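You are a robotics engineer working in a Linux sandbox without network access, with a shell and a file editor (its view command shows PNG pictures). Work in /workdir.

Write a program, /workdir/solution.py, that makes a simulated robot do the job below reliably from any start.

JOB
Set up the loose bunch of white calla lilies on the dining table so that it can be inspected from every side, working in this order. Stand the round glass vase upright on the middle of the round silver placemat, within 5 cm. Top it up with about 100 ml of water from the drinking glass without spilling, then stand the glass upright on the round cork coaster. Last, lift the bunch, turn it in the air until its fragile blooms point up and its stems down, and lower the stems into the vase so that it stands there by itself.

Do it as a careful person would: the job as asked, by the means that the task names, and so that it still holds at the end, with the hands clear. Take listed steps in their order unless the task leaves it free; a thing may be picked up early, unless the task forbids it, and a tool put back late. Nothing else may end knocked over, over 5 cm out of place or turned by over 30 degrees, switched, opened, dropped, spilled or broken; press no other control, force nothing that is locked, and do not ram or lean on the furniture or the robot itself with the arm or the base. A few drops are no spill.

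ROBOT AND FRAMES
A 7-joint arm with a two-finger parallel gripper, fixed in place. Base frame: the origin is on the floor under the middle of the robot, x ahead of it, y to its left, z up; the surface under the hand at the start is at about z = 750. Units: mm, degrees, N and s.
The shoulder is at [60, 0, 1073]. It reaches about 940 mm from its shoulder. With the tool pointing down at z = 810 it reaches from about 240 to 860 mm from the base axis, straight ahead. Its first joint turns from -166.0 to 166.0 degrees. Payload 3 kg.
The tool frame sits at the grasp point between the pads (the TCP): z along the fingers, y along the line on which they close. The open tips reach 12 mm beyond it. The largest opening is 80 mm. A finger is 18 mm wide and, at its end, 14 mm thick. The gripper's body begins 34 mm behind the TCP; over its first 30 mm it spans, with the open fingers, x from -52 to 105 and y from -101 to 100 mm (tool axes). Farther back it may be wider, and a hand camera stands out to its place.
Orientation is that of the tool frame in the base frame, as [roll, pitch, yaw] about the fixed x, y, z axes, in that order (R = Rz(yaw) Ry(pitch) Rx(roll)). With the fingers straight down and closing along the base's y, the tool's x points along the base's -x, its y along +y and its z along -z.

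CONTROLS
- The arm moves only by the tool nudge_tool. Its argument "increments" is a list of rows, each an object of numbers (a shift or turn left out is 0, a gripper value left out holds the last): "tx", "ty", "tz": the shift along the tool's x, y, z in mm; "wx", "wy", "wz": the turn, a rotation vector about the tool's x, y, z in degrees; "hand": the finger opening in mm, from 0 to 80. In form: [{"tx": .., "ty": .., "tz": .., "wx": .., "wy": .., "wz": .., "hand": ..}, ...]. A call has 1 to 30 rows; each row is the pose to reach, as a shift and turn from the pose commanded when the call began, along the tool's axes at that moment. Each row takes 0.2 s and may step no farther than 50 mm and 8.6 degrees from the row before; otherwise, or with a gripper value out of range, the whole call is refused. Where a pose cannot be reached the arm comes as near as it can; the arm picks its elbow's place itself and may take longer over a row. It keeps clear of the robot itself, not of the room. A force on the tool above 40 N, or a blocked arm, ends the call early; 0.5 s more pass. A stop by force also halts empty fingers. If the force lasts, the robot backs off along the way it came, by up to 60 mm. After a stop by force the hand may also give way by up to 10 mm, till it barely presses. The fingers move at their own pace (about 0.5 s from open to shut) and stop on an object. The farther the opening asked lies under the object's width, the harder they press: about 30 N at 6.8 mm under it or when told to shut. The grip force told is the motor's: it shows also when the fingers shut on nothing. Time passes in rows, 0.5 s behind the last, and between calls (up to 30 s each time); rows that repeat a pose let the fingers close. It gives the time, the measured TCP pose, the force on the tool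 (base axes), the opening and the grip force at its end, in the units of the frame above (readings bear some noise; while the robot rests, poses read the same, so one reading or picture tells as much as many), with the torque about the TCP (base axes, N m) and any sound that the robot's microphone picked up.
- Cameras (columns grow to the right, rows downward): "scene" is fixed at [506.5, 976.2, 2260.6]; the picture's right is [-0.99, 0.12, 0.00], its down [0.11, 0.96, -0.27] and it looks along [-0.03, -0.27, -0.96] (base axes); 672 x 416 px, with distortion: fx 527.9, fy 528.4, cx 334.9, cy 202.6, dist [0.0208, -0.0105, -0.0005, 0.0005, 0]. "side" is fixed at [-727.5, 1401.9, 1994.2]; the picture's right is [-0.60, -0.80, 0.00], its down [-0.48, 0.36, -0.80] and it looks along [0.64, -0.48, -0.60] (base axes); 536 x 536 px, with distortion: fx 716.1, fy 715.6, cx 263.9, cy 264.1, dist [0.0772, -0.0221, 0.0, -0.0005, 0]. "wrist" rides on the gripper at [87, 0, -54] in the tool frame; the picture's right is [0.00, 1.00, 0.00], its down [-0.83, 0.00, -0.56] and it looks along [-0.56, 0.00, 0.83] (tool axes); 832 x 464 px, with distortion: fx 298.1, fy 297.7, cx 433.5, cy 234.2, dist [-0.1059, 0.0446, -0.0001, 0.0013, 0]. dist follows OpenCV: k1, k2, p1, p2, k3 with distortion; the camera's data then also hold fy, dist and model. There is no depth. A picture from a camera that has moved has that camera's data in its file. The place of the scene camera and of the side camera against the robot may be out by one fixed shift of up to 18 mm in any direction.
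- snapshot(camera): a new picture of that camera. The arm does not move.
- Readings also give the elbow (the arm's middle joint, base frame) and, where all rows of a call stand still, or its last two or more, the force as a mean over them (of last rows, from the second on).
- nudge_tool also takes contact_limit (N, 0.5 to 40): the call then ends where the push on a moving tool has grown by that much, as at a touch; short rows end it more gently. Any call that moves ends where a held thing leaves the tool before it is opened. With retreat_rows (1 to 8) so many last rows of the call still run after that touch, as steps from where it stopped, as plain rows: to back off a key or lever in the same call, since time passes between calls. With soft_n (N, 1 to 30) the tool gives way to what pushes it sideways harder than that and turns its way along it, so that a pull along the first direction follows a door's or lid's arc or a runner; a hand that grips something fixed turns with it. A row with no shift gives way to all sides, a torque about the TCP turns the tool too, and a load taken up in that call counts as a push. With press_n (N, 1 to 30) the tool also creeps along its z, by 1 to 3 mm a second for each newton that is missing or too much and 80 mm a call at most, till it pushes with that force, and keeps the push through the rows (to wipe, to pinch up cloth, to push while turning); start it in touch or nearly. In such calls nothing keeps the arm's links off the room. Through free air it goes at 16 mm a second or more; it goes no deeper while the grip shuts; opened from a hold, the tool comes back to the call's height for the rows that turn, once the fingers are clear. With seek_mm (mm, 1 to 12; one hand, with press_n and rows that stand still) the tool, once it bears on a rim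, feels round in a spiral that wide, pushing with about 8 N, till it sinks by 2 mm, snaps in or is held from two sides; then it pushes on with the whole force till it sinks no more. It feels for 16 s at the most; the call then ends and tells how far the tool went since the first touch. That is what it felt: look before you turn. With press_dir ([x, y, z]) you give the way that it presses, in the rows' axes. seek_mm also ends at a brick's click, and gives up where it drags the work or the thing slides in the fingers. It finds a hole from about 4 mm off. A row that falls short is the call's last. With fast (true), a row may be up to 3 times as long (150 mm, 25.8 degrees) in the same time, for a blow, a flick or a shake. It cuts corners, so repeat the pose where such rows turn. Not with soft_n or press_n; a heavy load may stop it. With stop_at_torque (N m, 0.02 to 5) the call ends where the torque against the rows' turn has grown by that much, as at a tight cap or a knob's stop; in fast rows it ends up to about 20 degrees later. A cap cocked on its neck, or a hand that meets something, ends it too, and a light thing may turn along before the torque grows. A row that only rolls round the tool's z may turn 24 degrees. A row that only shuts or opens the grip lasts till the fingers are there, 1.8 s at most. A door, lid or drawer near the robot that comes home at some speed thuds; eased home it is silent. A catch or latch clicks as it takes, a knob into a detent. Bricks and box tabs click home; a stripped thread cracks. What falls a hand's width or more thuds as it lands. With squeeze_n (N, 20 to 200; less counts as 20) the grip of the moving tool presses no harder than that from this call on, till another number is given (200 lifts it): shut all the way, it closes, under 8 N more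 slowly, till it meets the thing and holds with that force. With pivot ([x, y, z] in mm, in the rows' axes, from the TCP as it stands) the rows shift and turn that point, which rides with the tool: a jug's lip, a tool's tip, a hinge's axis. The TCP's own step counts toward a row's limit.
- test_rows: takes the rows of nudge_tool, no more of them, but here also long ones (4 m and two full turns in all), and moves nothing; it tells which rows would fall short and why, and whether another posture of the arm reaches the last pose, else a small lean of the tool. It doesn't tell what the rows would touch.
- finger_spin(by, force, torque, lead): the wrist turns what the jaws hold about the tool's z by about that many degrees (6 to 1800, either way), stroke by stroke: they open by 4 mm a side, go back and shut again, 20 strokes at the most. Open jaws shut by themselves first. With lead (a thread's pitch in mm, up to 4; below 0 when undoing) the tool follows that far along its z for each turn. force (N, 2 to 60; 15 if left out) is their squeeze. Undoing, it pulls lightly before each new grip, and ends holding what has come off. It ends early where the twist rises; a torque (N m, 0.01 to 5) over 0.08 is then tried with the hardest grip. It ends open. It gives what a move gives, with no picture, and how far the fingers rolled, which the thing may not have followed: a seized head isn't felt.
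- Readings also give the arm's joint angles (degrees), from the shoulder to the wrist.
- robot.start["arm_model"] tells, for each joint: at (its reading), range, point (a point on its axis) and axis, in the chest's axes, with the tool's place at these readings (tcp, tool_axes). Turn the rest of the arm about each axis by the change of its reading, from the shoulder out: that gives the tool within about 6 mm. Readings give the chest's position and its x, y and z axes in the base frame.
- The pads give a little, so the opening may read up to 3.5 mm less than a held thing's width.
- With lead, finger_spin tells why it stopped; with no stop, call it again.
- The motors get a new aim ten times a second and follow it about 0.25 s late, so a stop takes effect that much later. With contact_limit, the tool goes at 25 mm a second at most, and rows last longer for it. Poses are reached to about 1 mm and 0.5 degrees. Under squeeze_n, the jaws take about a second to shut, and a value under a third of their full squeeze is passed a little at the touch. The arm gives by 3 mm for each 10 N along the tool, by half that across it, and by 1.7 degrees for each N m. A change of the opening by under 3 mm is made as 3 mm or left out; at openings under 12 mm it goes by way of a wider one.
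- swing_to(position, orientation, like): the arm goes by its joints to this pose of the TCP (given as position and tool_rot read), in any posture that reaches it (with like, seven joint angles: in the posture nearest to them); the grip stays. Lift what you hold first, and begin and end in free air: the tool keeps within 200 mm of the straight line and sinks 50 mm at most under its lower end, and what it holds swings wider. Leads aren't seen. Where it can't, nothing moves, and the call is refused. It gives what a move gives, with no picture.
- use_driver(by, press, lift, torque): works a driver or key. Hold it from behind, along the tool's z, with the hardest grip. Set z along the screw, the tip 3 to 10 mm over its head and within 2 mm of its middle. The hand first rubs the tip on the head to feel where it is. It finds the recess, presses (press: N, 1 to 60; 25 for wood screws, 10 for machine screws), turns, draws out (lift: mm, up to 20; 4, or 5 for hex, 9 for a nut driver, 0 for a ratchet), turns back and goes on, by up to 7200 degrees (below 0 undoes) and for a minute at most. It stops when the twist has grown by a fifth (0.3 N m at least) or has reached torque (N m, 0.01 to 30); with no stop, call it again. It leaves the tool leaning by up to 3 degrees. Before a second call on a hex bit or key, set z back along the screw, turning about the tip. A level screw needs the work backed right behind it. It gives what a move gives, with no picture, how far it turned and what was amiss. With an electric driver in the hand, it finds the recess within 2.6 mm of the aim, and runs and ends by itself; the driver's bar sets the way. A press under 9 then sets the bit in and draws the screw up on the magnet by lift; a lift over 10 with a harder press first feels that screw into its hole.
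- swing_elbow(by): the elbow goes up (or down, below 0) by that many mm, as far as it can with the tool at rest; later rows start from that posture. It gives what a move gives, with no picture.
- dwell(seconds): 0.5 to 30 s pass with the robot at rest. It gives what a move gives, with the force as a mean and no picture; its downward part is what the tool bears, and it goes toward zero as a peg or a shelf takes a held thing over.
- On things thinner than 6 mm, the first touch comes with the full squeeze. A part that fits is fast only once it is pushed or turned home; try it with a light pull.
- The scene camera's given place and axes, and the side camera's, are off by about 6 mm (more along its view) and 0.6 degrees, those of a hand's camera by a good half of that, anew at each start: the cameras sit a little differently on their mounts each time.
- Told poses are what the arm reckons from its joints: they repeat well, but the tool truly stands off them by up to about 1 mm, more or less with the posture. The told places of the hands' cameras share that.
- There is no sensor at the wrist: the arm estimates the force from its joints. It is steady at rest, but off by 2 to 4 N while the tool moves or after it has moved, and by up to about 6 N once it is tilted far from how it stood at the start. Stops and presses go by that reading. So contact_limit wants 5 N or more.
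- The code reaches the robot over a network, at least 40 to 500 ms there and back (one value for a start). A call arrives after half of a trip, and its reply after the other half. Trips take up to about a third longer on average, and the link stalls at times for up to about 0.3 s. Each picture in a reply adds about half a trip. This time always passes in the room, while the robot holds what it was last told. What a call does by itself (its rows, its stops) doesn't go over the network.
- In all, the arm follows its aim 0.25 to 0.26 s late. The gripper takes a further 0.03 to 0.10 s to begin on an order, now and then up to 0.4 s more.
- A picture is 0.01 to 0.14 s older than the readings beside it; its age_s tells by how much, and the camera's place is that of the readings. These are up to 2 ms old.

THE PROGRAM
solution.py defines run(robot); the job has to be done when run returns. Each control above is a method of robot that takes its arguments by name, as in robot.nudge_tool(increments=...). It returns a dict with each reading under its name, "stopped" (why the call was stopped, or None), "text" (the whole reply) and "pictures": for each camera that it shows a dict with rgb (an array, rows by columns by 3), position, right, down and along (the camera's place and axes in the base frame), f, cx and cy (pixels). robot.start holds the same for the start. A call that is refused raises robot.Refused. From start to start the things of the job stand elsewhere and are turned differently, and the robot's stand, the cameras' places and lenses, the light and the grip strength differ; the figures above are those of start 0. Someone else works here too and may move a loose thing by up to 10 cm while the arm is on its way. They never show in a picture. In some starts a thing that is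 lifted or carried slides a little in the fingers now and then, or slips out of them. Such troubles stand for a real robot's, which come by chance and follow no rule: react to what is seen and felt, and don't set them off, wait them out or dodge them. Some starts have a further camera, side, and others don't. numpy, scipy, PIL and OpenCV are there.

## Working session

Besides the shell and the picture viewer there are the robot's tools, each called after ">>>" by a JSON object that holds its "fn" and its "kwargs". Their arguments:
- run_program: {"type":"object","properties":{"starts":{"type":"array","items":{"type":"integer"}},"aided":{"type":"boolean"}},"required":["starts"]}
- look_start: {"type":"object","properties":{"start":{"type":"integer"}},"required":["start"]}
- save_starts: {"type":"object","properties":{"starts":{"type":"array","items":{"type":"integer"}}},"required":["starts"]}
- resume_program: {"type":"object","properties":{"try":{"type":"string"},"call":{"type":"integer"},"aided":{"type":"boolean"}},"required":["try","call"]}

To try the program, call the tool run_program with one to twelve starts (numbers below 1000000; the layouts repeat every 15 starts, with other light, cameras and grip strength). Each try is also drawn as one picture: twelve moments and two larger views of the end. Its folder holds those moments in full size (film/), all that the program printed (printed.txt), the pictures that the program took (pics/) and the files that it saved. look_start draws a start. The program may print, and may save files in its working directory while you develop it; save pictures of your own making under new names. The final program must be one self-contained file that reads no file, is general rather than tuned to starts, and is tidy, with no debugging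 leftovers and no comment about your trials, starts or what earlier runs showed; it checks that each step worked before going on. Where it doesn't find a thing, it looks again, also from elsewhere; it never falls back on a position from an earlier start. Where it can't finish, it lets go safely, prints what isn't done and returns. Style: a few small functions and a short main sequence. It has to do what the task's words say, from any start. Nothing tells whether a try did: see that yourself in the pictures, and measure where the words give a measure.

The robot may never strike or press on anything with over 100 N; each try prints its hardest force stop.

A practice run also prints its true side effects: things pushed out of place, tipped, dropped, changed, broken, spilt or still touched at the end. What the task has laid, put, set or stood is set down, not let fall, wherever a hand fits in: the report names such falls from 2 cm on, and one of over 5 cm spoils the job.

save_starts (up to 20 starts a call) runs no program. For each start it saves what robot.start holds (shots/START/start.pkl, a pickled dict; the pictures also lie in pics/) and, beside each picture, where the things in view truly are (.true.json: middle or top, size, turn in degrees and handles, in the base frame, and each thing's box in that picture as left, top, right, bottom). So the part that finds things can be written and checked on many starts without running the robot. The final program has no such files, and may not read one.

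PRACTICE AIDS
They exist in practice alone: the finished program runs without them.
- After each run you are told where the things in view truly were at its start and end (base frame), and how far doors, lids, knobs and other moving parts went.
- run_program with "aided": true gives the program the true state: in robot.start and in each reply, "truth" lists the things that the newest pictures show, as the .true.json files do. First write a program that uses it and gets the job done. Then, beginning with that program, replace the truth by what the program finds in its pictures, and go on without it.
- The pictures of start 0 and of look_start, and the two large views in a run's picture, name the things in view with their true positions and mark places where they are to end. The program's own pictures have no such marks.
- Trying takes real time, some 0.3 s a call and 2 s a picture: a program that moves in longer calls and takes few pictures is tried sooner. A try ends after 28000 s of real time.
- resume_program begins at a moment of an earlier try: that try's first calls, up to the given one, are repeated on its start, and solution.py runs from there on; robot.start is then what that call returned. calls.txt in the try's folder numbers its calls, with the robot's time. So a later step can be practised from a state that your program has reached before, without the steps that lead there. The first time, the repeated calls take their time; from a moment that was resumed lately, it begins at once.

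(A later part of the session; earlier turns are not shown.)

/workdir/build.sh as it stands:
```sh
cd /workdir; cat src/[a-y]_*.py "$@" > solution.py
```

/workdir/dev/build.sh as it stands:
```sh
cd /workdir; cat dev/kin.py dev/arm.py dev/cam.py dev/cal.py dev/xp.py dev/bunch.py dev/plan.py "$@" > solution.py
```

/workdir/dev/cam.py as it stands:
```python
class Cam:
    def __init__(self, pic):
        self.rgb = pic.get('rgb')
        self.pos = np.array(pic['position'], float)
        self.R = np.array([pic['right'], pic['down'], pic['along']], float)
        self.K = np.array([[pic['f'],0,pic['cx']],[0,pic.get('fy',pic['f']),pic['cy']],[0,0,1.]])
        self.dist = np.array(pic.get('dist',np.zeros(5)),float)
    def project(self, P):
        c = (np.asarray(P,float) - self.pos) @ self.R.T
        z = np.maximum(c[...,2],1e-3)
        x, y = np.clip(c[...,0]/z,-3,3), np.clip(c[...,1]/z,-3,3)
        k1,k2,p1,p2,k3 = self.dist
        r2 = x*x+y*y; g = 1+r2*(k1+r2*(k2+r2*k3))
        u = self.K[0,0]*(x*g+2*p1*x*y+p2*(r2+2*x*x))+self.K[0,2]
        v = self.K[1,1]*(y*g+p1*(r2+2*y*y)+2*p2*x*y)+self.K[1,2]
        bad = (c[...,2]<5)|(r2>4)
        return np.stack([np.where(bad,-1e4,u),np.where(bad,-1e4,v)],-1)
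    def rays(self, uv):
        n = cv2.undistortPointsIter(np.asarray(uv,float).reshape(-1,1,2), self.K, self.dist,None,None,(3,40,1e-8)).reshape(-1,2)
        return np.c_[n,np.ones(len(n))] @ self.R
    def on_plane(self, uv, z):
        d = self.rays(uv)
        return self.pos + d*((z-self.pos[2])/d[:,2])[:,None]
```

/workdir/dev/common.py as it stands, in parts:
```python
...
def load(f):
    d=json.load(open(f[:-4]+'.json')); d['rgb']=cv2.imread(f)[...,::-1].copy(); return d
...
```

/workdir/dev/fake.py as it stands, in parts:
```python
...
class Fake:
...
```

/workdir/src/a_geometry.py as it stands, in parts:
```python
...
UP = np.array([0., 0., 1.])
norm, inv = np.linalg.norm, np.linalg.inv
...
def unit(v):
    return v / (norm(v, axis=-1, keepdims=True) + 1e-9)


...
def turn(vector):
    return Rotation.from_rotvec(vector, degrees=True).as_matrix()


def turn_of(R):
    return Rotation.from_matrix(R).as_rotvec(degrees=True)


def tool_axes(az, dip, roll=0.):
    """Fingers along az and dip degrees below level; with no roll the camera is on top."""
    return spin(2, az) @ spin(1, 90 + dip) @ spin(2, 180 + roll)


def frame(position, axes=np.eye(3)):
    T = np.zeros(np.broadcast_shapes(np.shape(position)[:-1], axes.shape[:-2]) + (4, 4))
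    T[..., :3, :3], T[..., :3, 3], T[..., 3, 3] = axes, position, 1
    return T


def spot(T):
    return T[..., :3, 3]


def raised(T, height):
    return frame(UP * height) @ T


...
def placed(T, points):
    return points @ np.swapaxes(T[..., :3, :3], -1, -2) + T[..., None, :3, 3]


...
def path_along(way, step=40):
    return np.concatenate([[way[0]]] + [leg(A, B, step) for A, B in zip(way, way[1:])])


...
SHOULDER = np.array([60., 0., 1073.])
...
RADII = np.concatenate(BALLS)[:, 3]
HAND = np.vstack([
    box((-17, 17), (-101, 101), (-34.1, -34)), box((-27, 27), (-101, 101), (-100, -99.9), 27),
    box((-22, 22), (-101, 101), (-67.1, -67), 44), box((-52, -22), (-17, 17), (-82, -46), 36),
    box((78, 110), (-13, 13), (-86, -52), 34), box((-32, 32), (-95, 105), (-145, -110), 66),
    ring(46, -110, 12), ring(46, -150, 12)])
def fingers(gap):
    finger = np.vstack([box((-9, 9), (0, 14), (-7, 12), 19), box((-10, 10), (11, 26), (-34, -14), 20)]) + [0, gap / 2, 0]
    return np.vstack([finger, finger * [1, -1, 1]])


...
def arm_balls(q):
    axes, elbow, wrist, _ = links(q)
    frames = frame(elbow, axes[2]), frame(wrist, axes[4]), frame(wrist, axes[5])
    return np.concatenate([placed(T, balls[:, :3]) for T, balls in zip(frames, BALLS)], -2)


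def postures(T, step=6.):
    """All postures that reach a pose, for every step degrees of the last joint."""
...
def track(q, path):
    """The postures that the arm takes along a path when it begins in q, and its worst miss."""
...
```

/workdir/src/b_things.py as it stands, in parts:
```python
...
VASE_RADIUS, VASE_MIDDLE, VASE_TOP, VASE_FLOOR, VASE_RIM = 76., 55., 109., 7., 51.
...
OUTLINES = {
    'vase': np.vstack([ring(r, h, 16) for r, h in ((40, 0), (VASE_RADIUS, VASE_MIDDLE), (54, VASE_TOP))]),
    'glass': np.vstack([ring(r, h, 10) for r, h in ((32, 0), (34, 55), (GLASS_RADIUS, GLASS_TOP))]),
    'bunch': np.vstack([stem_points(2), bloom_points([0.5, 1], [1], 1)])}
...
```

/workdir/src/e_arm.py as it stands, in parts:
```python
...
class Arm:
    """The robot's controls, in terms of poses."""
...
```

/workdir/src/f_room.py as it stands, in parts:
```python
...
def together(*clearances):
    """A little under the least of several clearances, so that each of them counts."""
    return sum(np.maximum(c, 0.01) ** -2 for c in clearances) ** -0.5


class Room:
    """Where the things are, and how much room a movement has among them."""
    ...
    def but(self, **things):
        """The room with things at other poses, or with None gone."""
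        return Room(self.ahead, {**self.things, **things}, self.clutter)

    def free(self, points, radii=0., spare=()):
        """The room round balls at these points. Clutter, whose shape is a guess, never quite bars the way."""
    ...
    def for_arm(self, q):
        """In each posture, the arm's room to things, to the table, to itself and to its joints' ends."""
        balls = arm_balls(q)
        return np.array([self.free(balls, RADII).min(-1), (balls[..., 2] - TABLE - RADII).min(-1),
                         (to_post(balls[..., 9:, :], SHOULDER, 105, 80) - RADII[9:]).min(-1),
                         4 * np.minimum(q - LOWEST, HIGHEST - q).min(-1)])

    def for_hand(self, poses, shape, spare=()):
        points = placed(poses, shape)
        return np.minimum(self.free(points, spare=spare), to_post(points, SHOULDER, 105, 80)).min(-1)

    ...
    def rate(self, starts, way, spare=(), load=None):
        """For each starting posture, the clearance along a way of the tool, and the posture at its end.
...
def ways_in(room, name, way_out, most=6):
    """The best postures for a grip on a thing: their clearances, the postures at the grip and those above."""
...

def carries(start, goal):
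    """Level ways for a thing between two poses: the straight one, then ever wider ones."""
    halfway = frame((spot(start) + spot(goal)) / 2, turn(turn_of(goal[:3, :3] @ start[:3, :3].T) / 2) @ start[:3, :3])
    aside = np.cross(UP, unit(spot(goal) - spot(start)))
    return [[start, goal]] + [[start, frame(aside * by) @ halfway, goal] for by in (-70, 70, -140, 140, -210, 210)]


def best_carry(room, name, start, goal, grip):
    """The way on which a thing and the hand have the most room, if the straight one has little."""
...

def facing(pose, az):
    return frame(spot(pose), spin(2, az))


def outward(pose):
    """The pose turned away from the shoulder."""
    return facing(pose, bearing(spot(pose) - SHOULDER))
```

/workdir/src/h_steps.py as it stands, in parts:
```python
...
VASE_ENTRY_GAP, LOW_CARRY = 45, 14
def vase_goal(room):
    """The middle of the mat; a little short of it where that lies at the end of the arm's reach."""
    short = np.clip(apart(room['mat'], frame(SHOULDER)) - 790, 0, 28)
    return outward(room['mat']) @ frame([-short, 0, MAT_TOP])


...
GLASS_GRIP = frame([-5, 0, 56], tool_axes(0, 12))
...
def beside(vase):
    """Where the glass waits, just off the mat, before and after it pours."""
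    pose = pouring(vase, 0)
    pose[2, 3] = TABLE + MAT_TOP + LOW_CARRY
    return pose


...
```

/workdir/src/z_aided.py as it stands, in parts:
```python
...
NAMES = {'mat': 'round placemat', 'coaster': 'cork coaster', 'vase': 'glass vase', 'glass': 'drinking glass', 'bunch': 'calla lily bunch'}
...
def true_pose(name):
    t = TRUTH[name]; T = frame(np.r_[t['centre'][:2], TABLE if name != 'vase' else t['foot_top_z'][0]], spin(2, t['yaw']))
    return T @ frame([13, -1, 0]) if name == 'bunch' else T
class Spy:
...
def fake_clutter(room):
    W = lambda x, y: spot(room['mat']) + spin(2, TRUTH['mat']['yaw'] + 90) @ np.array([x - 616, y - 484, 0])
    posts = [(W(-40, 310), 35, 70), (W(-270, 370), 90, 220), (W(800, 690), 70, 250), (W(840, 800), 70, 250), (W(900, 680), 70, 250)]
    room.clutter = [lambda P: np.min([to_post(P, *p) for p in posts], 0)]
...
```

```bash
cd /workdir; cat src/h_steps.py
```

```text
# ---------------------------------------------------------------- the vase

VASE_ENTRY_GAP, LOW_CARRY = 45, 14


def vase_goal(room):
    """The middle of the mat; a little short of it where that lies at the end of the arm's reach."""
    short = np.clip(apart(room['mat'], frame(SHOULDER)) - 790, 0, 28)
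    return outward(room['mat']) @ frame([-short, 0, MAT_TOP])


def plan_vase(room):
    """Ways to take the vase from inside, with the fingers as steep as the reach allows, and to carry it to the mat."""
    start, goal = outward(room['vase']), vase_goal(room)
    for dip, rolls in ((90, range(0, 360, 30)), (78, (0, 180)), (68, (0, 180))):
        options = []
        for roll in rolls:
            grip = frame(UP * (VASE_TOP - 4), tool_axes(0, dip, roll))
            coming, at_grip, above = ways_in(room, 'vase', [start @ grip, raised(start @ grip, 170)], most=12)
            carry = best_carry(room, 'vase', raised(start, LOW_CARRY), raised(goal, LOW_CARRY), grip)
            going, _ = room.rate(at_grip, [T @ grip for T in [*carry, goal, raised(goal, 170)]], load=('vase', grip))
            options += [(c, q, (grip, carry)) for c, q in zip(together(coming, going), above)]
        if any(option[0] > 8 for option in options):
            break
    return options


def stand_vase_on_mat(arm, room):
    grip, carry = travel(arm, room, plan_vase(room))
    arm.grip(VASE_ENTRY_GAP)
    arm.way_back = [raised(outward(room['vase']) @ grip, 170)]
    for height in (90, 35):
        arm.move(raised(outward(room['vase']) @ grip, height))
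        check(arm, room, 'vase')
    arm.move(outward(room['vase']) @ grip, step=5, contact_limit=8)
    arm.grip(80)
    for pose in carry:
        if not 66 < arm.gap < 76:
            raise Trouble('the vase is not on the fingers')
        arm.move(pose @ grip, step=10)
    arm.lower_to(raised(carry[-1] @ grip, -LOW_CARRY - 2))
    arm.grip(VASE_ENTRY_GAP)
    room.things['vase'] = vase_goal(room)
    arm.move(raised(arm.pose, 170))


# ---------------------------------------------------------------- the glass

GLASS_GRIP = frame([-5, 0, 56], tool_axes(0, 12))
LIP = np.array([GLASS_RADIUS, 0, GLASS_TOP])


def glass_way_out(glass):
    return [glass @ frame([-back, 0, up]) @ GLASS_GRIP for back, up in ((0, 0), (55, 11), (75, 75), (75, 220))]


def pouring(vase, tilt, swerve=0):
    """The glass's pose at a tilt toward the vase's x axis.

    From 24 degrees on its lip is over the mouth, and it goes round the vase by swerve degrees.
    """
    lip = [-18 - 3.5 * max(24 - tilt, 0), 0, VASE_TOP + 13 + 36 / np.tan(np.radians(max(tilt, 24)))]
    return facing(vase, bearing(vase[:3, 0]) + swerve * np.clip((tilt - 24) / 55, 0, 1)) @ frame(lip, spin(1, tilt)) @ frame(-LIP)


def beside(vase):
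    """Where the glass waits, just off the mat, before and after it pours."""
    pose = pouring(vase, 0)
    pose[2, 3] = TABLE + MAT_TOP + LOW_CARRY
    return pose


def plan_set_down(room, q, start):
    """The best way (clearance, poses) for the glass from start to just above the coaster."""
    best = 0, None
    for az in bearing(start[:3, 0]) + np.array(sorted(range(-135, 136, 15), key=abs)):
        goal = raised(facing(room['coaster'], az), COASTER_TOP)
        carry = best_carry(room, 'glass', start, raised(goal, LOW_CARRY - 4), GLASS_GRIP)
        going, there = room.rate(q[None], [T @ GLASS_GRIP for T in carry], load=('glass', GLASS_GRIP))
        leaving, _ = room.but(glass=goal).rate(there[going > best[0]], glass_way_out(goal), spare=['glass'])
        if len(leaving) and together(going, leaving)[0] > best[0] + 1:
            best = together(going, leaving)[0], carry
    return best


def plan_glass(room):
    """Ways to take the glass from the side, to pour away from the hand and to go on to the coaster."""
    load, grips, pours = ('glass', GLASS_GRIP), [], []
    for az in range(0, 360, 15):
        coming, at_grip, above = ways_in(room, 'glass', glass_way_out(facing(room['glass'], az)))
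        if len(coming):
            grips.append((az, coming, at_grip, above))
    for az, coming, at_grip, above in sorted(grips, key=lambda grip: -grip[1].max())[:8]:
        for pour_az in range(az - 120, az + 121, 15):
            vase = facing(room['vase'], pour_az)
            carry = best_carry(room, 'glass', raised(facing(room['glass'], az), LOW_CARRY + 2), beside(vase), GLASS_GRIP)
            going, there = room.rate(at_grip, [T @ GLASS_GRIP for T in carry], load=load)
            for swerve in (0, -40, 40) if going.max() > 2.5 else ():
                tilts = [beside(vase)] + [pouring(vase, tilt, swerve) for tilt in (0, 24, 45, 65, 85)]
                tilting, _ = room.rate(there, tilts @ GLASS_GRIP, spare=['vase'], load=load)
                clearances = together(coming, going, tilting)
                k = clearances.argmax()
                pours.append((clearances[k], above[k], there[k], (az, pour_az, swerve, carry)))
                if tilting[k] > 12:
                    break
    return [(together(clearance, plan_set_down(room, there, plan[-1][-1])[0]), above, plan)
            for clearance, above, there, plan in sorted(pours, key=lambda pour: -pour[0])[:5]]


def holds_glass(arm):
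    if not 61 < arm.gap < 73:
        raise Trouble('the glass is not in the fingers')


def take_glass(arm, room):
    """Grips the glass; gives the direction to pour in and the way to the vase."""
    arm.grip(80)
    az, pour_az, swerve, carry = travel(arm, room, plan_glass(room))
    for k in (3, 2, 1):
        way = glass_way_out(facing(room['glass'], az))
        arm.move(way[k])
        arm.way_back = way[k:]
        check(arm, room, 'glass')
    way = glass_way_out(facing(room['glass'], az))
    arm.move(way[0], step=5, contact_limit=8)
    arm.way_back = way[1:]
    arm.grip(0)
    holds_glass(arm)
    return pour_az, swerve, carry


def pour(arm, vase, swerve, grip, keep_ml, now_ml):
    """Tilts the glass over the vase until keep_ml are left in it, and rights it again."""
    first, last = tilt_that_keeps(now_ml) - 6, tilt_that_keeps(keep_ml)
    arm.move(pouring(vase, 0) @ grip, step=10)
    for tilts in (np.arange(2, first, 2), np.r_[np.arange(first, last, 1), [last] * 15], np.r_[np.arange(last, 0, -2.5), 0]):
        stopped = arm.follow([pouring(vase, tilt, swerve) @ grip for tilt in tilts])
        if stopped:
            raise Trouble(stopped)
        arm.look()
    arm.move(beside(vase) @ grip, step=10)


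def top_up_vase(arm, room):
    pour_az, swerve, carry = take_glass(arm, room)
    now_ml = water_up_to(water_level(arm.look(), arm.pose @ inv(GLASS_GRIP)))
    grip = GLASS_GRIP
    for pose in carry:
        arm.move(pose @ grip, step=10)
    holds_glass(arm)
    check(arm, room, 'vase')
    pour(arm, facing(room['vase'], pour_az), swerve, grip, now_ml - POUR_ML, now_ml)
    arm.look()
    _, carry = plan_set_down(room, arm.joints, arm.pose @ inv(grip))
    for pose in carry[1:]:
        arm.move(pose @ grip, step=10)
    holds_glass(arm)
    arm.look()
    arm.lower_to(raised(arm.pose, -LOW_CARRY))
    arm.grip(80)
    room.things['glass'] = arm.pose @ inv(grip)
    for pose in glass_way_out(room['glass'])[1:]:
        arm.move(pose, step=10)
        arm.look()


# ---------------------------------------------------------------- the bunch

STEM_GAP = 26
# Grips along one outer stem, above the height of the vase's rim: the hand's side, dip and roll, and the TCP.
# Then the way out from under the blooms, as shifts and turns in the bunch's axes.
STEM_GRIPS = [
    ([11, -19, 29], [56, 52, 135], [[20, 3, 1, -3, -5, -3], [50, 10, 6, -4, -11, -4], [91, 16, 13, -6, -17, -4], [188, -10, 59, -4, -23, -12]]),
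    ([92, -13, -166], [-20, 57, 135], [[-1, 25, 2, 7, -2, 0], [-2, 51, 5, 14, -4, 0], [-2, 86, 4, 20, -9, 2], [-2, 148, 4, 30, -12, 2]]),
    ([92, -19, 14], [-20, 57, 135], [[0, 22, -7, 5, 1, 0], [0, 45, -14, 9, 2, 0], [-1, 91, -17, 14, 3, 7], [-2, 162, -17, 18, 4, 8]]),
    ([52, -12, 178], [53, 49, 134], [[15, 22, 1, 6, -5, 0], [30, 45, 1, 13, -10, 1], [48, 71, 1, 17, -11, 1], [62, 128, 2, 19, -11, -1]])]
OVER_THE_RIM = VASE_TOP + 25


def stem_ways():
    """For each grip the tool's poses in the bunch's frame, from the grip outward."""
    for (side, dip, roll), tcp, steps in STEM_GRIPS:
        axes = tool_axes(side + 180, dip, roll)
        way = [frame(np.add(tcp, step[:3]), turn(step[3:]) @ axes) for step in [[0] * 6] + steps]
        yield np.array(way + [raised(way[-1], 200)])


def plan_bunch(room):
    """Ways to take the bunch by a stem and to seat it in the vase, turned so that its blooms are clear."""
    options, bunch = [], room['bunch']
    for way in stem_ways():
        coming, at_grip, above = ways_in(room, 'bunch', bunch @ way)
        for az in range(0, 360, 10) if len(coming) else ():
            goal = raised(facing(room['vase'], az), VASE_FLOOR)
            carry = [bunch, raised(bunch, OVER_THE_RIM), raised(goal, OVER_THE_RIM - VASE_FLOOR), goal]
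            going, there = room.rate(at_grip, carry @ way[0], spare=['vase'], load=('bunch', way[0]))
            leaving = room.but(bunch=goal).rate(there, goal @ way, spare=['bunch'])[0] if going.max() > 1 else going
            options += [(c, q, (way, az)) for c, q in zip(together(coming, going, leaving) * 1.5, above)]
    return options


def holds_stem(arm):
    if not 8 < arm.gap < 16:
        raise Trouble('the stem is not in the fingers')


def set_bunch_in_vase(arm, room):
    way, az = travel(arm, room, plan_bunch(room))
    arm.grip(STEM_GAP)
    for k in (5, 4, 3, 2, 1):
        arm.move(room['bunch'] @ way[k], step=20 if k > 2 else 6)
        arm.way_back = room['bunch'] @ way[k:]
        check(arm, room, 'bunch')
    arm.move(room['bunch'] @ way[0], step=3)
    arm.way_back = room['bunch'] @ way[1:]
    arm.grip(0)
    holds_stem(arm)
    arm.look()
    arm.move(raised(arm.pose, 20), step=3)
    arm.look()
    arm.move(raised(room['bunch'] @ way[0], OVER_THE_RIM), step=8)
    holds_stem(arm)
    goal = raised(facing(room['vase'], az), VASE_FLOOR)
    arm.move(raised(goal, OVER_THE_RIM - VASE_FLOOR) @ way[0], step=10)
    holds_stem(arm)
    arm.look()
    arm.move(raised(goal, 60) @ way[0], step=5)
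    arm.look()
    arm.lower_to(raised(goal, -2) @ way[0])
    arm.grip(STEM_GAP)
    room.things['bunch'] = goal
    arm.look()
    arm.move(*(goal @ way[1:]), step=8)
```

View /workdir/start0/pics/000_scene.png

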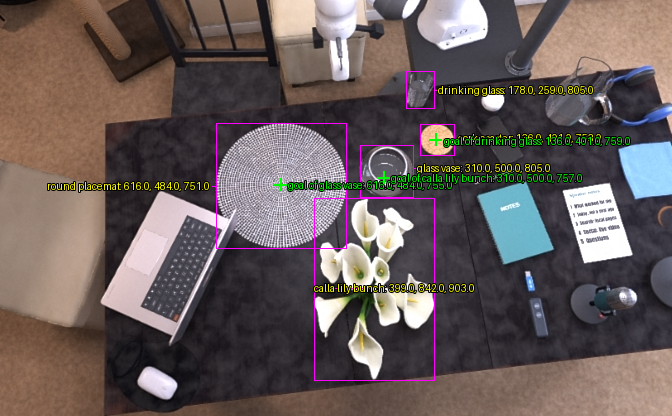

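```bash
cd /workdir; cat shots/0/pics/000_scene.true.json | python3 -c "
import json,sys
d=json.load(sys.stdin)
for t in d['things']: print(t)
"; ls runs; ls runs/019_start1
```

```text
{'name': 'glass vase', 'centre': [310.0, 500.0, 805.0], 'size': [151.0, 151.0, 109.0], 'yaw': -90.0, 'tilt': 0, 'foot_top_z': [750.0, 859.0], 'box': [360, 145, 413, 197]}
{'name': 'round placemat', 'centre': [616.0, 484.0, 751.0], 'size': [386.0, 386.0, 2.0], 'yaw': -90.0, 'tilt': 0, 'foot_top_z': [750.0, 752.0], 'box': [216, 123, 346, 248]}
{'name': 'drinking glass', 'centre': [178.0, 259.0, 805.0], 'size': [72.0, 70.0, 110.0], 'yaw': -179.0, 'tilt': 0, 'foot_top_z': [750.0, 860.0], 'box': [406, 71, 434, 108]}
{'name': 'cork coaster', 'centre': [136.0, 401.0, 753.0], 'size': [100.0, 100.0, 6.0], 'yaw': -156.0, 'tilt': 0, 'foot_top_z': [750.0, 756.0], 'box': [420, 124, 454, 155]}
{'name': 'calla lily bunch', 'centre': [399.0, 842.0, 903.0], 'size': [415.0, 293.0, 311.0], 'yaw': -90.0, 'tilt': 0, 'foot_top_z': [747.0, 1058.0], 'box': [314, 198, 434, 380]}
{'name': 'glass vase', 'top': [310.0, 500.0, 757.0], 'size': [72.0, 72.0], 'yaw': -90.0}
002_start0
003_start12
003_start14
004_start12
004_start5
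005_start8
006_start12
007_start5
008_start12
009_start8
010_start7
011_start7
012_start5
013_start5
014_start1
015_start1
016_start1
017_start5
018_start1
019_start1
020_start1
calls.txt
film
film.png
pics
printed.txt
solution.py
```

```bash
cd /workdir; export OMP_NUM_THREADS=1 OPENBLAS_NUM_THREADS=1; sh build.sh src/z_aided.py; cat > dev/q1.py <<'E'
import sys
sys.argv=['','']
src=open('/workdir/dev/fake.py').read().split('_travel=travel')[0]; exec(src)
warnings.simplefilter('ignore')
f=Fake(12); robot=Spy(f); arm=Arm(robot)
room=Room(spot(true_pose('vase'))-SHOULDER); room.things.update({n:true_pose(n) for n in NAMES}); fake_clutter(room)
print({n:spot(T).round() for n,T in room.things.items()})
start,goal=outward(room['vase']),vase_goal(room)
for dip in (90,78,68,60):
  for roll in (0,180):
    grip = frame(UP * (VASE_TOP - 4), tool_axes(0, dip, roll))
    coming, at_grip, above = ways_in(room, 'vase', [start @ grip, raised(start @ grip, 170)], most=12)
    print(dip,roll,coming.round(1))
    if not len(coming): continue
    carry = best_carry(room, 'vase', raised(start, LOW_CARRY), raised(goal, LOW_CARRY), grip)
    way=[T @ grip for T in [*carry, goal, raised(goal, 170)]]
    path=path_along(way); shape=np.vstack([HAND,fingers(50),placed(inv(grip),OUTLINES['vase'])])
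    print(' hand',room.for_hand(path,shape,['vase']).round())
    q,miss=track(at_grip,path); print(' miss',miss.round(1)); print(room.but(vase=None).for_arm(q).min(-1).round())
E
python3 dev/q1.py
```

```text
{'mat': array([766., 466., 750.]), 'coaster': array([828., -59., 750.]), 'vase': array([750., 160., 750.]), 'glass': array([944., -27., 750.]), 'bunch': array([421., 248., 750.])}
90 0 [37.2 34.8 32.5 25.1 21.5 14.6 14.6  8.2  5.3]
 hand [ 78.  80.  84.  84.  91. 106. 123. 126.  97.  97.  97.  97.  98. 102.
 115.]
 miss [ 39.  297.5  40.3 297.8  41.6  41.5  41.5  41.9  41.9]
[[-35.   4. -13.   8.  -7. -27. -27.  -6. -10.]
 [194. 207. 199. 207. 209. 210. 210. 209. 209.]
 [320. 320. 318. 318. 322. 368. 368. 334. 349.]
 [ 39.   0.  45.   0.  50.  37.  17.  55.  55.]]
90 180 [25.5 24.7 23.8 20.4 18.4 18.3 18.3 11.  10.9  8. ]
 hand [ 37.  30.  39.  50.  62.  72.  89. 106.  92.  92.  92.  97.  98. 102.
 115.]
 miss [ 39.  297.5  40.3 297.8  41.6  40.5  40.5  41.7  41.7  41.9]
[[-35.   4. -13.   8.  -7. -41. -41. -22. -22.  -6.]
 [194. 207. 199. 207. 209. 201. 201. 209. 209. 209.]
 [320. 320. 318. 318. 322. 380. 380. 363. 363. 334.]
 [ 39.   0.  45.   0.  50.  46.  46.  52.   1.  55.]]
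78 0 [17.  16.8 11.2  9.6  9.2  3.5  3.5]
 hand [ 54.  52.  57.  57.  63.  77.  94. 119.  96.  96.  96.  96.  97. 100.
 112.]
 miss [  0.  199.1   0.    0.  207.9   0.  201.5]
[[-29. -30. -26. -28. -24. -30. -30.]
 [203. 203. 203. 203. 203. 171. 171.]
 [293. 293. 297. 291. 291. 294. 294.]
 [ 77.   0. 143. 119.   0.   7.   0.]]
78 180 [15.4 15.3 10.7  9.3  8.9  3.4  3.4]
 hand [ 28.  16.  25.  42.  59.  77.  91. 105.  92.  92.  92.  96.  97. 100.
 106.]
 miss [  0.  199.1   0.    0.  207.9   0.  201.5]
[[-29. -30. -26. -28. -24. -30. -30.]
 [203. 203. 203. 203. 203. 171. 171.]
 [293. 293. 297. 291. 291. 294. 294.]
 [ 77.   0. 143. 119.   0.   7.   0.]]
68 0 [3.1 3.1 3.1 3.1]
 hand [ 42.  39.  45.  43.  47.  62.  79. 100.  96.  96.  96.  96.  97.  98.
 110.]
 miss [  0.  151.3   0.  118.8]
[[-49. -52. -49. -49.]
 [195. 195. 182. 181.]
 [275. 275. 276. 276.]
 [107.   0.  22.   0.]]
68 180 [3.1 3.1 3.1 3.1]
 hand [ 20.  16.  31.  53.  78. 105. 106. 107. 106. 115.  94.  93.  94.  96.
  92.  87.  95.]
 miss [  0.  136.    0.  118.8]
[[-38. -42. -35. -42.]
 [195. 195. 182. 181.]
 [275. 275. 276. 276.]
 [107.   0.  22.   0.]]
60 0 []
60 180 []
```

```bash
cd /workdir; export OMP_NUM_THREADS=1 OPENBLAS_NUM_THREADS=1; cat >> dev/q1.py <<'E'
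print('----')
for dip in (78,):
    grip = frame(UP * (VASE_TOP - 4), tool_axes(0, dip, 0))
    coming, at_grip, above = ways_in(room, 'vase', [start @ grip, raised(start @ grip, 170)], most=12)
    carry = best_carry(room, 'vase', raised(start, LOW_CARRY), raised(goal, LOW_CARRY), grip)
    way=[T @ grip for T in [*carry, goal, raised(goal, 170)]]
    path=path_along(way)
    q,miss=track(at_grip,path)
    for k in range(len(q)):
        d=room.but(vase=None).free(arm_balls(q[k]),RADII)
        print(at_grip[k].round(), d.min(-1).round(), d.argmin(-1))
    print(q[0].round())
    print(arm_balls(q[0,5]).round())
    P=postures(goal@grip,3); d=room.but(vase=None).free(arm_balls(P),RADII).min(-1); o=np.argsort(-d)[:10]; print(np.c_[P[o],d[o]].round())
E
python3 dev/q1.py | sed -n '/----/,$p'
```

```text
----
[ -38.   67.   67.   94.  -75.   57. -143.] [ 30.  22.   8. -13. -26. -29. -12. -14. -19. -29.  -5.  22.  48.  75.
 101.] [15 15 15 15 15 15 14 11 10 10 10 10 10 10  3]
[ 142.  -67. -113.   94.  -75.   57. -143.] [ 30.  22.   8. -13. -26. -29. -30. -18.  -8. -18.   3.  34.  64.  98.
 135.] [15 15 15 15 15 15 15 15 15 15 15 15 15 15 15]
[  -8.   41.   23.   99.  -26.   33. -164.] [ 21.   2. -15. -23. -26. -23.  -2.  13.  17.   5.  31.  55.  82. 111.
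 135.] [15 15 15 15 15 14 13 11 10 10 11 11 11 11 10]
[ -24.   49.   43.   96.  -49.   40. -152.] [ 23.  14.  -4. -18. -28. -22. -10.   1.   3.  -8.  17.  45.  71.  98.
 123.] [15 15 15 15 15 14 14 11 10 10 10 11 11 10 10]
[ 156.  -49. -137.   96.  -49.   40. -152.] [ 23.  14.  -4. -14. -20. -24. -21. -17. -10. -18.   4.  34.  65. 101.
 135.] [15 15 15 15 15 15 15 15 15 15 15 15 15 15 15]
[ -44.   98.   93.   94. -105.   84. -143.] [ 30.  22.   8. -13. -25. -30. -12. -14. -24. -21. -27.  -9.  16.  45.
  51.] [15 15 15 15 15 15 14 11 10 10 10 10 10 10  3]
[ 136.  -98.  -87.   94. -105.   84. -143.] [ 30.  22.   8. -13. -25. -30. -22. -20.  -8. -19.   3.  34.  65.  98.
 131.] [15 15 15 15 15 15 15 15 12 12 15 15 15 15  3]
[[ -39.   66.   68.   94.  -74.   58. -143.]
 [ -35.   67.   68.   92.  -74.   59. -144.]
 [ -30.   68.   68.   90.  -74.   60. -145.]
 [ -26.   70.   68.   86.  -74.   60. -146.]
 [ -21.   71.   68.   82.  -74.   62. -147.]
 [ -16.   72.   68.   78.  -74.   63. -149.]
 [ -11.   74.   67.   72.  -73.   64. -151.]
 [  -5.   76.   67.   65.  -73.   65. -154.]
 [   3.   79.   67.   56.  -72.   67. -158.]
 [   3.   80.   67.   56.  -73.   66. -158.]
 [   2.   77.   68.   56.  -72.   69. -158.]
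 [   2.   75.   70.   56.  -70.   71. -159.]
 [   3.   73.   71.   54.  -69.   74. -159.]
 [   4.   71.   72.   52.  -68.   77. -161.]
 [   6.   69.   73.   48.  -67.   80. -162.]]
[[ 349.  -84. 1168.]
 [ 285.  -65. 1147.]
 [ 221.  -47. 1126.]
 [ 389.  -40. 1085.]
 [ 380.  -13. 1138.]
 [ 370.   14. 1191.]
 [ 472.  -15. 1156.]
 [ 505.   32. 1139.]
 [ 538.   78. 1121.]
 [ 519.  137. 1104.]
 [ 525.  179. 1090.]
 [ 534.  219. 1077.]
 [ 552.  253. 1065.]
 [ 660.  250. 1057.]
 [ 627.  272. 1053.]
 [ 592.  295. 1048.]
 [ 698.  319. 1117.]
 [ 705.  322. 1083.]
 [ 711.  325. 1048.]
 [ 718.  328. 1014.]
 [ 684.  287. 1065.]]
[[  44.   61.  -18.   59.   20.   50. -188.   36.]
 [-136.  -61.  162.   59.   20.   50. -188.   36.]
 [-132.  -63.  155.   59.   28.   51. -191.   36.]
 [  48.   63.  -25.   59.   28.   51. -191.   36.]
 [  40.   60.  -11.   60.   12.   49. -185.   33.]
 [-128.  -65.  147.   58.   36.   53. -194.   29.]
 [  52.   65.  -33.   58.   36.   53. -194.   29.]
 [  56.   68.  -42.   58.   46.   56. -197.   26.]
 [-124.  -68.  138.   58.   46.   56. -197.   26.]
 [  36.   60.   -4.   60.    5.   48. -182.   25.]]
```

```bash
cd /workdir; export OMP_NUM_THREADS=1 OPENBLAS_NUM_THREADS=1; python3 - <<'E'
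import re
p='src/f_room.py'; s=open(p).read()
a=s.index('def carries('); b=s.index('def facing(')
s=s[:a]+'''def best_carry(room, starts, start, goal, load):
    """A level way for the load between two poses, a wide one if the straight one has little room.

    Gives for each starting posture the clearance and the posture at the end, then the load's poses.
    """
    halfway = frame((spot(start) + spot(goal)) / 2, turn(turn_of(goal[:3, :3] @ start[:3, :3].T) / 2) @ start[:3, :3])
    aside = np.cross(UP, unit(spot(goal) - spot(start)))
    best = None
    for by in (0, -70, 70, -140, 140, -210, 210):
        way = np.array([start, frame(aside * by) @ halfway, goal] if by else [start, goal])
        clearances, ends = room.rate(starts, way @ load[1], load=load)
        if best is None or clearances.max() > best[0].max() + 3:
            best = clearances, ends, way
        if best[0].max() > 12 or room.rate(ends, way[-1:] @ load[1], load=load)[0].max() < best[0].max() + 3:
            break
    return best


'''+s[b:]
open(p,'w').write(s)
p='src/h_steps.py'; s=open(p).read()
s=s.replace('''            carry = best_carry(room, 'vase', raised(start, LOW_CARRY), raised(goal, LOW_CARRY), grip)
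            going, _ = room.rate(at_grip, [T @ grip for T in [*carry, goal, raised(goal, 170)]], load=('vase', grip))
            options += [(c, q, (grip, carry)) for c, q in zip(together(coming, going), above)]
''','''            if len(coming):
                going, there, carry = best_carry(room, at_grip, raised(start, LOW_CARRY), raised(goal, LOW_CARRY), ('vase', grip))
                leaving, _ = room.rate(there, [goal @ grip, raised(goal @ grip, 170)], spare=['vase'])
                options += [(c, q, (grip, carry)) for c, q in zip(together(coming, going, leaving), above)]
''')
s=s.replace('''        carry = best_carry(room, 'glass', start, raised(goal, LOW_CARRY - 4), GLASS_GRIP)
        going, there = room.rate(q[None], [T @ GLASS_GRIP for T in carry], load=('glass', GLASS_GRIP))
''','''        going, there, carry = best_carry(room, q[None], start, raised(goal, LOW_CARRY - 4), ('glass', GLASS_GRIP))
''')
s=s.replace('''            carry = best_carry(room, 'glass', raised(facing(room['glass'], az), LOW_CARRY + 2), beside(vase), GLASS_GRIP)
            going, there = room.rate(at_grip, [T @ GLASS_GRIP for T in carry], load=load)
''','''            going, there, carry = best_carry(room, at_grip, raised(facing(room['glass'], az), LOW_CARRY + 2), beside(vase), load)
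''')
open(p,'w').write(s)
E
sh build.sh src/z_aided.py; time python3 dev/fake.py 12,0,5
```

```text
== start 12
    options 8 best 0.0 TROUBLE vase there is no clear way 6 80 [750.0, 160.0, 805.0] 0
calls 3 pics 7
== start 0
    options 105 best 32.5 [ 76.   5. -13. 120.   1.  56. -31.] []
vase done t 29 cpu 0 [np.float64(616.0), np.float64(484.0), 805.0] tilt 0
    options 5 best 12.4 [ 91.  24. -56. 119.  32. 128.   5.] [195, 90, 0]
glass done t 103 cpu 3 [np.float64(136.0), np.float64(401.0), 805.0] tilt 0
    options 216 best 4.2 [ 59.   9.  -8. 115. 124.  47.  79.] [260]
bunch done t 164 cpu 1 [np.float64(619.0), np.float64(497.0), 903.0] tilt 0
calls 67 pics 41
== start 5
    options 138 best 22.7 [-36. -11.  15. 138.   4.  53.  -3.] []
vase done t 28 cpu 0 [np.float64(484.0), np.float64(-466.0), 805.0] tilt 0
    options 5 best 12.0 [-15.  11.  24. 126. -41. 115. -24.] [225, 285, 0]
glass done t 98 cpu 3 [np.float64(341.0), np.float64(45.0), 805.0] tilt 0
    options 432 best 5.9 [ -63.   60.   31.   50.   53.   87. -110.] [110]
bunch done t 161 cpu 1 [np.float64(488.0), np.float64(-479.0), 903.0] tilt 0
calls 67 pics 41
real	0m13.688s
user	0m13.512s
sys	0m0.230s
```

```bash
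cd /workdir; export OMP_NUM_THREADS=1 OPENBLAS_NUM_THREADS=1; python3 - <<'E'
p='src/f_room.py'; s=open(p).read()
s=s.replace("if best[0].max() > 12 or room.rate(ends, way[-1:] @ load[1], load=load)[0].max() < best[0].max() + 3:","if best[0].max() > 10:")
open(p,'w').write(s)
E
sh build.sh src/z_aided.py; time python3 dev/fake.py 12,0,5
```

```text
== start 12
    options 8 best 0.0 TROUBLE vase there is no clear way 6 80 [750.0, 160.0, 805.0] 0
calls 3 pics 7
== start 0
    options 105 best 32.5 [ 76.   5. -13. 120.   1.  56. -31.] []
vase done t 29 cpu 0 [np.float64(616.0), np.float64(484.0), 805.0] tilt 0
    options 5 best 12.4 [ 81.  23. -38. 113.  23. 128.   4.] [210, 105, 0]
glass done t 108 cpu 8 [np.float64(136.0), np.float64(401.0), 805.0] tilt 0
    options 216 best 4.2 [ 21.  11.  32. 115. 122.  42.  75.] [260]
bunch done t 172 cpu 1 [np.float64(619.0), np.float64(497.0), 903.0] tilt 0
calls 69 pics 41
== start 5
    options 138 best 22.7 [-36. -11.  15. 138.   4.  53.  -3.] []
vase done t 28 cpu 0 [np.float64(484.0), np.float64(-466.0), 805.0] tilt 0
    options 5 best 12.0 [-15.  11.  24. 126. -41. 115. -24.] [225, 285, 0]
glass done t 98 cpu 8 [np.float64(341.0), np.float64(45.0), 805.0] tilt 0
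    options 432 best 5.9 [ -63.   60.   31.   50.   53.   87. -110.] [110]
bunch done t 161 cpu 1 [np.float64(488.0), np.float64(-479.0), 903.0] tilt 0
calls 67 pics 41
real	0m23.381s
user	0m23.174s
sys	0m0.236s
```

```bash
cd /workdir; export OMP_NUM_THREADS=1 OPENBLAS_NUM_THREADS=1; cat > dev/q2.py <<'E'
import sys
sys.argv=['','']
src=open('/workdir/dev/fake.py').read().split('_travel=travel')[0]; exec(src)
warnings.simplefilter('ignore')
f=Fake(12); robot=Spy(f); arm=Arm(robot)
room=Room(spot(true_pose('vase'))-SHOULDER); room.things.update({n:true_pose(n) for n in NAMES}); fake_clutter(room)
start,goal=outward(room['vase']),vase_goal(room)
for dip in (84,78,72):
  for lift in (14,45,70):
    grip = frame(UP * (VASE_TOP - 4), tool_axes(0, dip, 0))
    coming, at_grip, above = ways_in(room, 'vase', [start @ grip, raised(start @ grip, 170)], most=12)
    if not len(coming): continue
    S,G=raised(start,lift),raised(goal,lift)
    halfway = frame((spot(S) + spot(G)) / 2, turn(turn_of(G[:3, :3] @ S[:3, :3].T) / 2) @ S[:3, :3])
    aside = np.cross(UP, unit(spot(G) - spot(S)))
    for by in (0,-40,-70,-100):
        way=np.array([S,frame(aside*by)@halfway,G])@grip
        path=path_along(way); shape=np.vstack([HAND,fingers(50),placed(inv(grip),OUTLINES['vase'])])
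        q,miss=track(at_grip,path); a=room.but(vase=None).for_arm(q).min(-1).min(0); a[miss>3]=-99
        c,e=room.rate(at_grip,way,load=('vase',grip)); l,_=room.rate(e,[goal@grip,raised(goal@grip,170)],spare=['vase'])
        print(dip,lift,by,'hand',room.for_hand(path,shape,['vase']).min().round(),a.round(),c.round(),l.round())
E
python3 dev/q2.py
```

```text
84 14 0 hand 64.0 [-16. -17. -99. -99. -15.   0.   0.] [0. 0. 0. 0. 0. 0. 0.] [0. 0. 0. 0. 0. 0. 0.]
84 14 -40 hand 64.0 [ -4.  -7. -99. -99.  -5.  10.  10.] [0. 0. 0. 0. 0. 8. 8.] [0. 0. 0. 0. 0. 0. 0.]
84 14 -70 hand 64.0 [  2.  -7. -99. -99.  -1.  13.  13.] [2. 0. 0. 0. 0. 9. 9.] [0. 0. 0. 0. 0. 0. 0.]
84 14 -100 hand 64.0 [-99. -99. -99. -99. -99. -99. -99.] [0. 0. 0. 0. 0. 0. 0.] [0. 0. 0. 0. 0. 0. 0.]
84 45 0 hand 67.0 [ 14.  14. -99. -99.  15.  18.  18.] [14. 14.  0.  0. 14. 14. 14.] [0. 0. 0. 0. 0. 0. 0.]
84 45 -40 hand 67.0 [ 23.  15. -99. -99.  23.  18.  18.] [20. 14.  0.  0. 21. 15. 15.] [0. 0. 0. 0. 0. 0. 0.]
84 45 -70 hand 67.0 [ 28.  14. -99. -99.  26.  18.  18.] [24. 14.  0.  0. 23. 15. 15.] [0. 0. 0. 0. 0. 0. 0.]
84 45 -100 hand 67.0 [-99. -99. -99. -99. -99. -99. -99.] [0. 0. 0. 0. 0. 0. 0.] [0. 0. 0. 0. 0. 0. 0.]
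84 70 0 hand 66.0 [ 38.  32. -99. -99.  38.  21.  21.] [30. 26.  0.  0. 30. 18. 18.] [0. 0. 0. 0. 0. 0. 0.]
84 70 -40 hand 66.0 [ 45.  32. -99. -99.  46.  21.  21.] [33. 26.  0.  0. 33. 18. 18.] [0. 0. 0. 0. 0. 0. 0.]
84 70 -70 hand 66.0 [ 45.  32. -99. -99.  50.  21.  21.] [33. 26.  0.  0. 35. 18. 18.] [0. 0. 0. 0. 0. 0. 0.]
84 70 -100 hand 66.0 [-99. -99. -99. -99. -99. -99. -99.] [0. 0. 0. 0. 0. 0. 0.] [0. 0. 0. 0. 0. 0. 0.]
78 14 0 hand 52.0 [-29. -99. -26. -28. -99. -30. -99.] [0. 0. 0. 0. 0. 0. 0.] [0. 0. 5. 0. 0. 0. 0.]
78 14 -40 hand 54.0 [-24. -99. -26. -27. -99. -24. -99.] [0. 0. 0. 0. 0. 0. 0.] [0. 0. 5. 0. 0. 0. 0.]
78 14 -70 hand 54.0 [-19. -99. -18. -21. -99. -24. -99.] [0. 0. 0. 0. 0. 0. 0.] [0. 0. 5. 0. 0. 0. 0.]
78 14 -100 hand 54.0 [-19. -99. -16.  -9. -99. -24. -99.] [0. 0. 0. 0. 0. 0. 0.] [0. 0. 5. 0. 0. 0. 0.]
78 45 0 hand 52.0 [  2. -99.   3.   1. -99. -23. -99.] [2. 0. 3. 1. 0. 0. 0.] [0. 0. 5. 0. 0. 0. 0.]
78 45 -40 hand 54.0 [  4. -99.   2.   5. -99. -23. -99.] [4. 0. 2. 5. 0. 0. 0.] [0. 0. 5. 0. 0. 0. 0.]
78 45 -70 hand 54.0 [  4. -99.   9.  10. -99. -23. -99.] [ 4.  0.  9. 10.  0.  0.  0.] [0. 0. 5. 0. 0. 0. 0.]
78 45 -100 hand 54.0 [  4. -99.  11.  15. -99. -23. -99.] [ 4.  0. 11. 14.  0.  0.  0.] [0. 0. 5. 0. 0. 0. 0.]
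78 70 0 hand 55.0 [ 24. -99.  29.  25. -99.  -6. -99.] [21.  0. 24. 21.  0.  0.  0.] [0. 0. 6. 0. 0. 0. 0.]
78 70 -40 hand 58.0 [ 24. -99.  28.  27. -99.  -6. -99.] [21.  0. 24. 23.  0.  0.  0.] [0. 0. 5. 0. 0. 0. 0.]
78 70 -70 hand 58.0 [ 24. -99.  33.  33. -99.  -6. -99.] [21.  0. 27. 27.  0.  0.  0.] [0. 0. 5. 0. 0. 0. 0.]
78 70 -100 hand 58.0 [ 24. -99.  37.  37. -99.  -6. -99.] [21.  0. 28. 28.  0.  0.  0.] [0. 0. 5. 0. 0. 0. 0.]
72 14 0 hand 45.0 [-41. -99. -99. -41.] [0. 0. 0. 0.] [0. 0. 0. 0.]
72 14 -40 hand 45.0 [-46. -99. -99. -45.] [0. 0. 0. 0.] [0. 0. 0. 0.]
72 14 -70 hand 45.0 [-38. -99. -99. -35.] [0. 0. 0. 0.] [0. 0. 0. 0.]
72 14 -100 hand 45.0 [-21. -99. -99. -33.] [0. 0. 0. 0.] [0. 0. 0. 0.]
72 45 0 hand 39.0 [-12. -99. -99. -23.] [0. 0. 0. 0.] [0. 0. 0. 0.]
72 45 -40 hand 39.0 [-18. -99. -99. -23.] [0. 0. 0. 0.] [0. 0. 0. 0.]
72 45 -70 hand 39.0 [ -9. -99. -99. -23.] [0. 0. 0. 0.] [0. 0. 0. 0.]
72 45 -100 hand 39.0 [ -5. -99. -99. -23.] [0. 0. 0. 0.] [0. 0. 0. 0.]
72 70 0 hand 46.0 [ 11. -99. -99. -14.] [10.  0.  0.  0.] [0. 0. 0. 0.]
72 70 -40 hand 49.0 [  6. -99. -99. -14.] [6. 0. 0. 0.] [0. 0. 0. 0.]
72 70 -70 hand 49.0 [ 14. -99. -99. -14.] [13.  0.  0.  0.] [0. 0. 0. 0.]
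72 70 -100 hand 49.0 [ 16. -99. -99. -14.] [15.  0.  0.  0.] [0. 0. 0. 0.]
```

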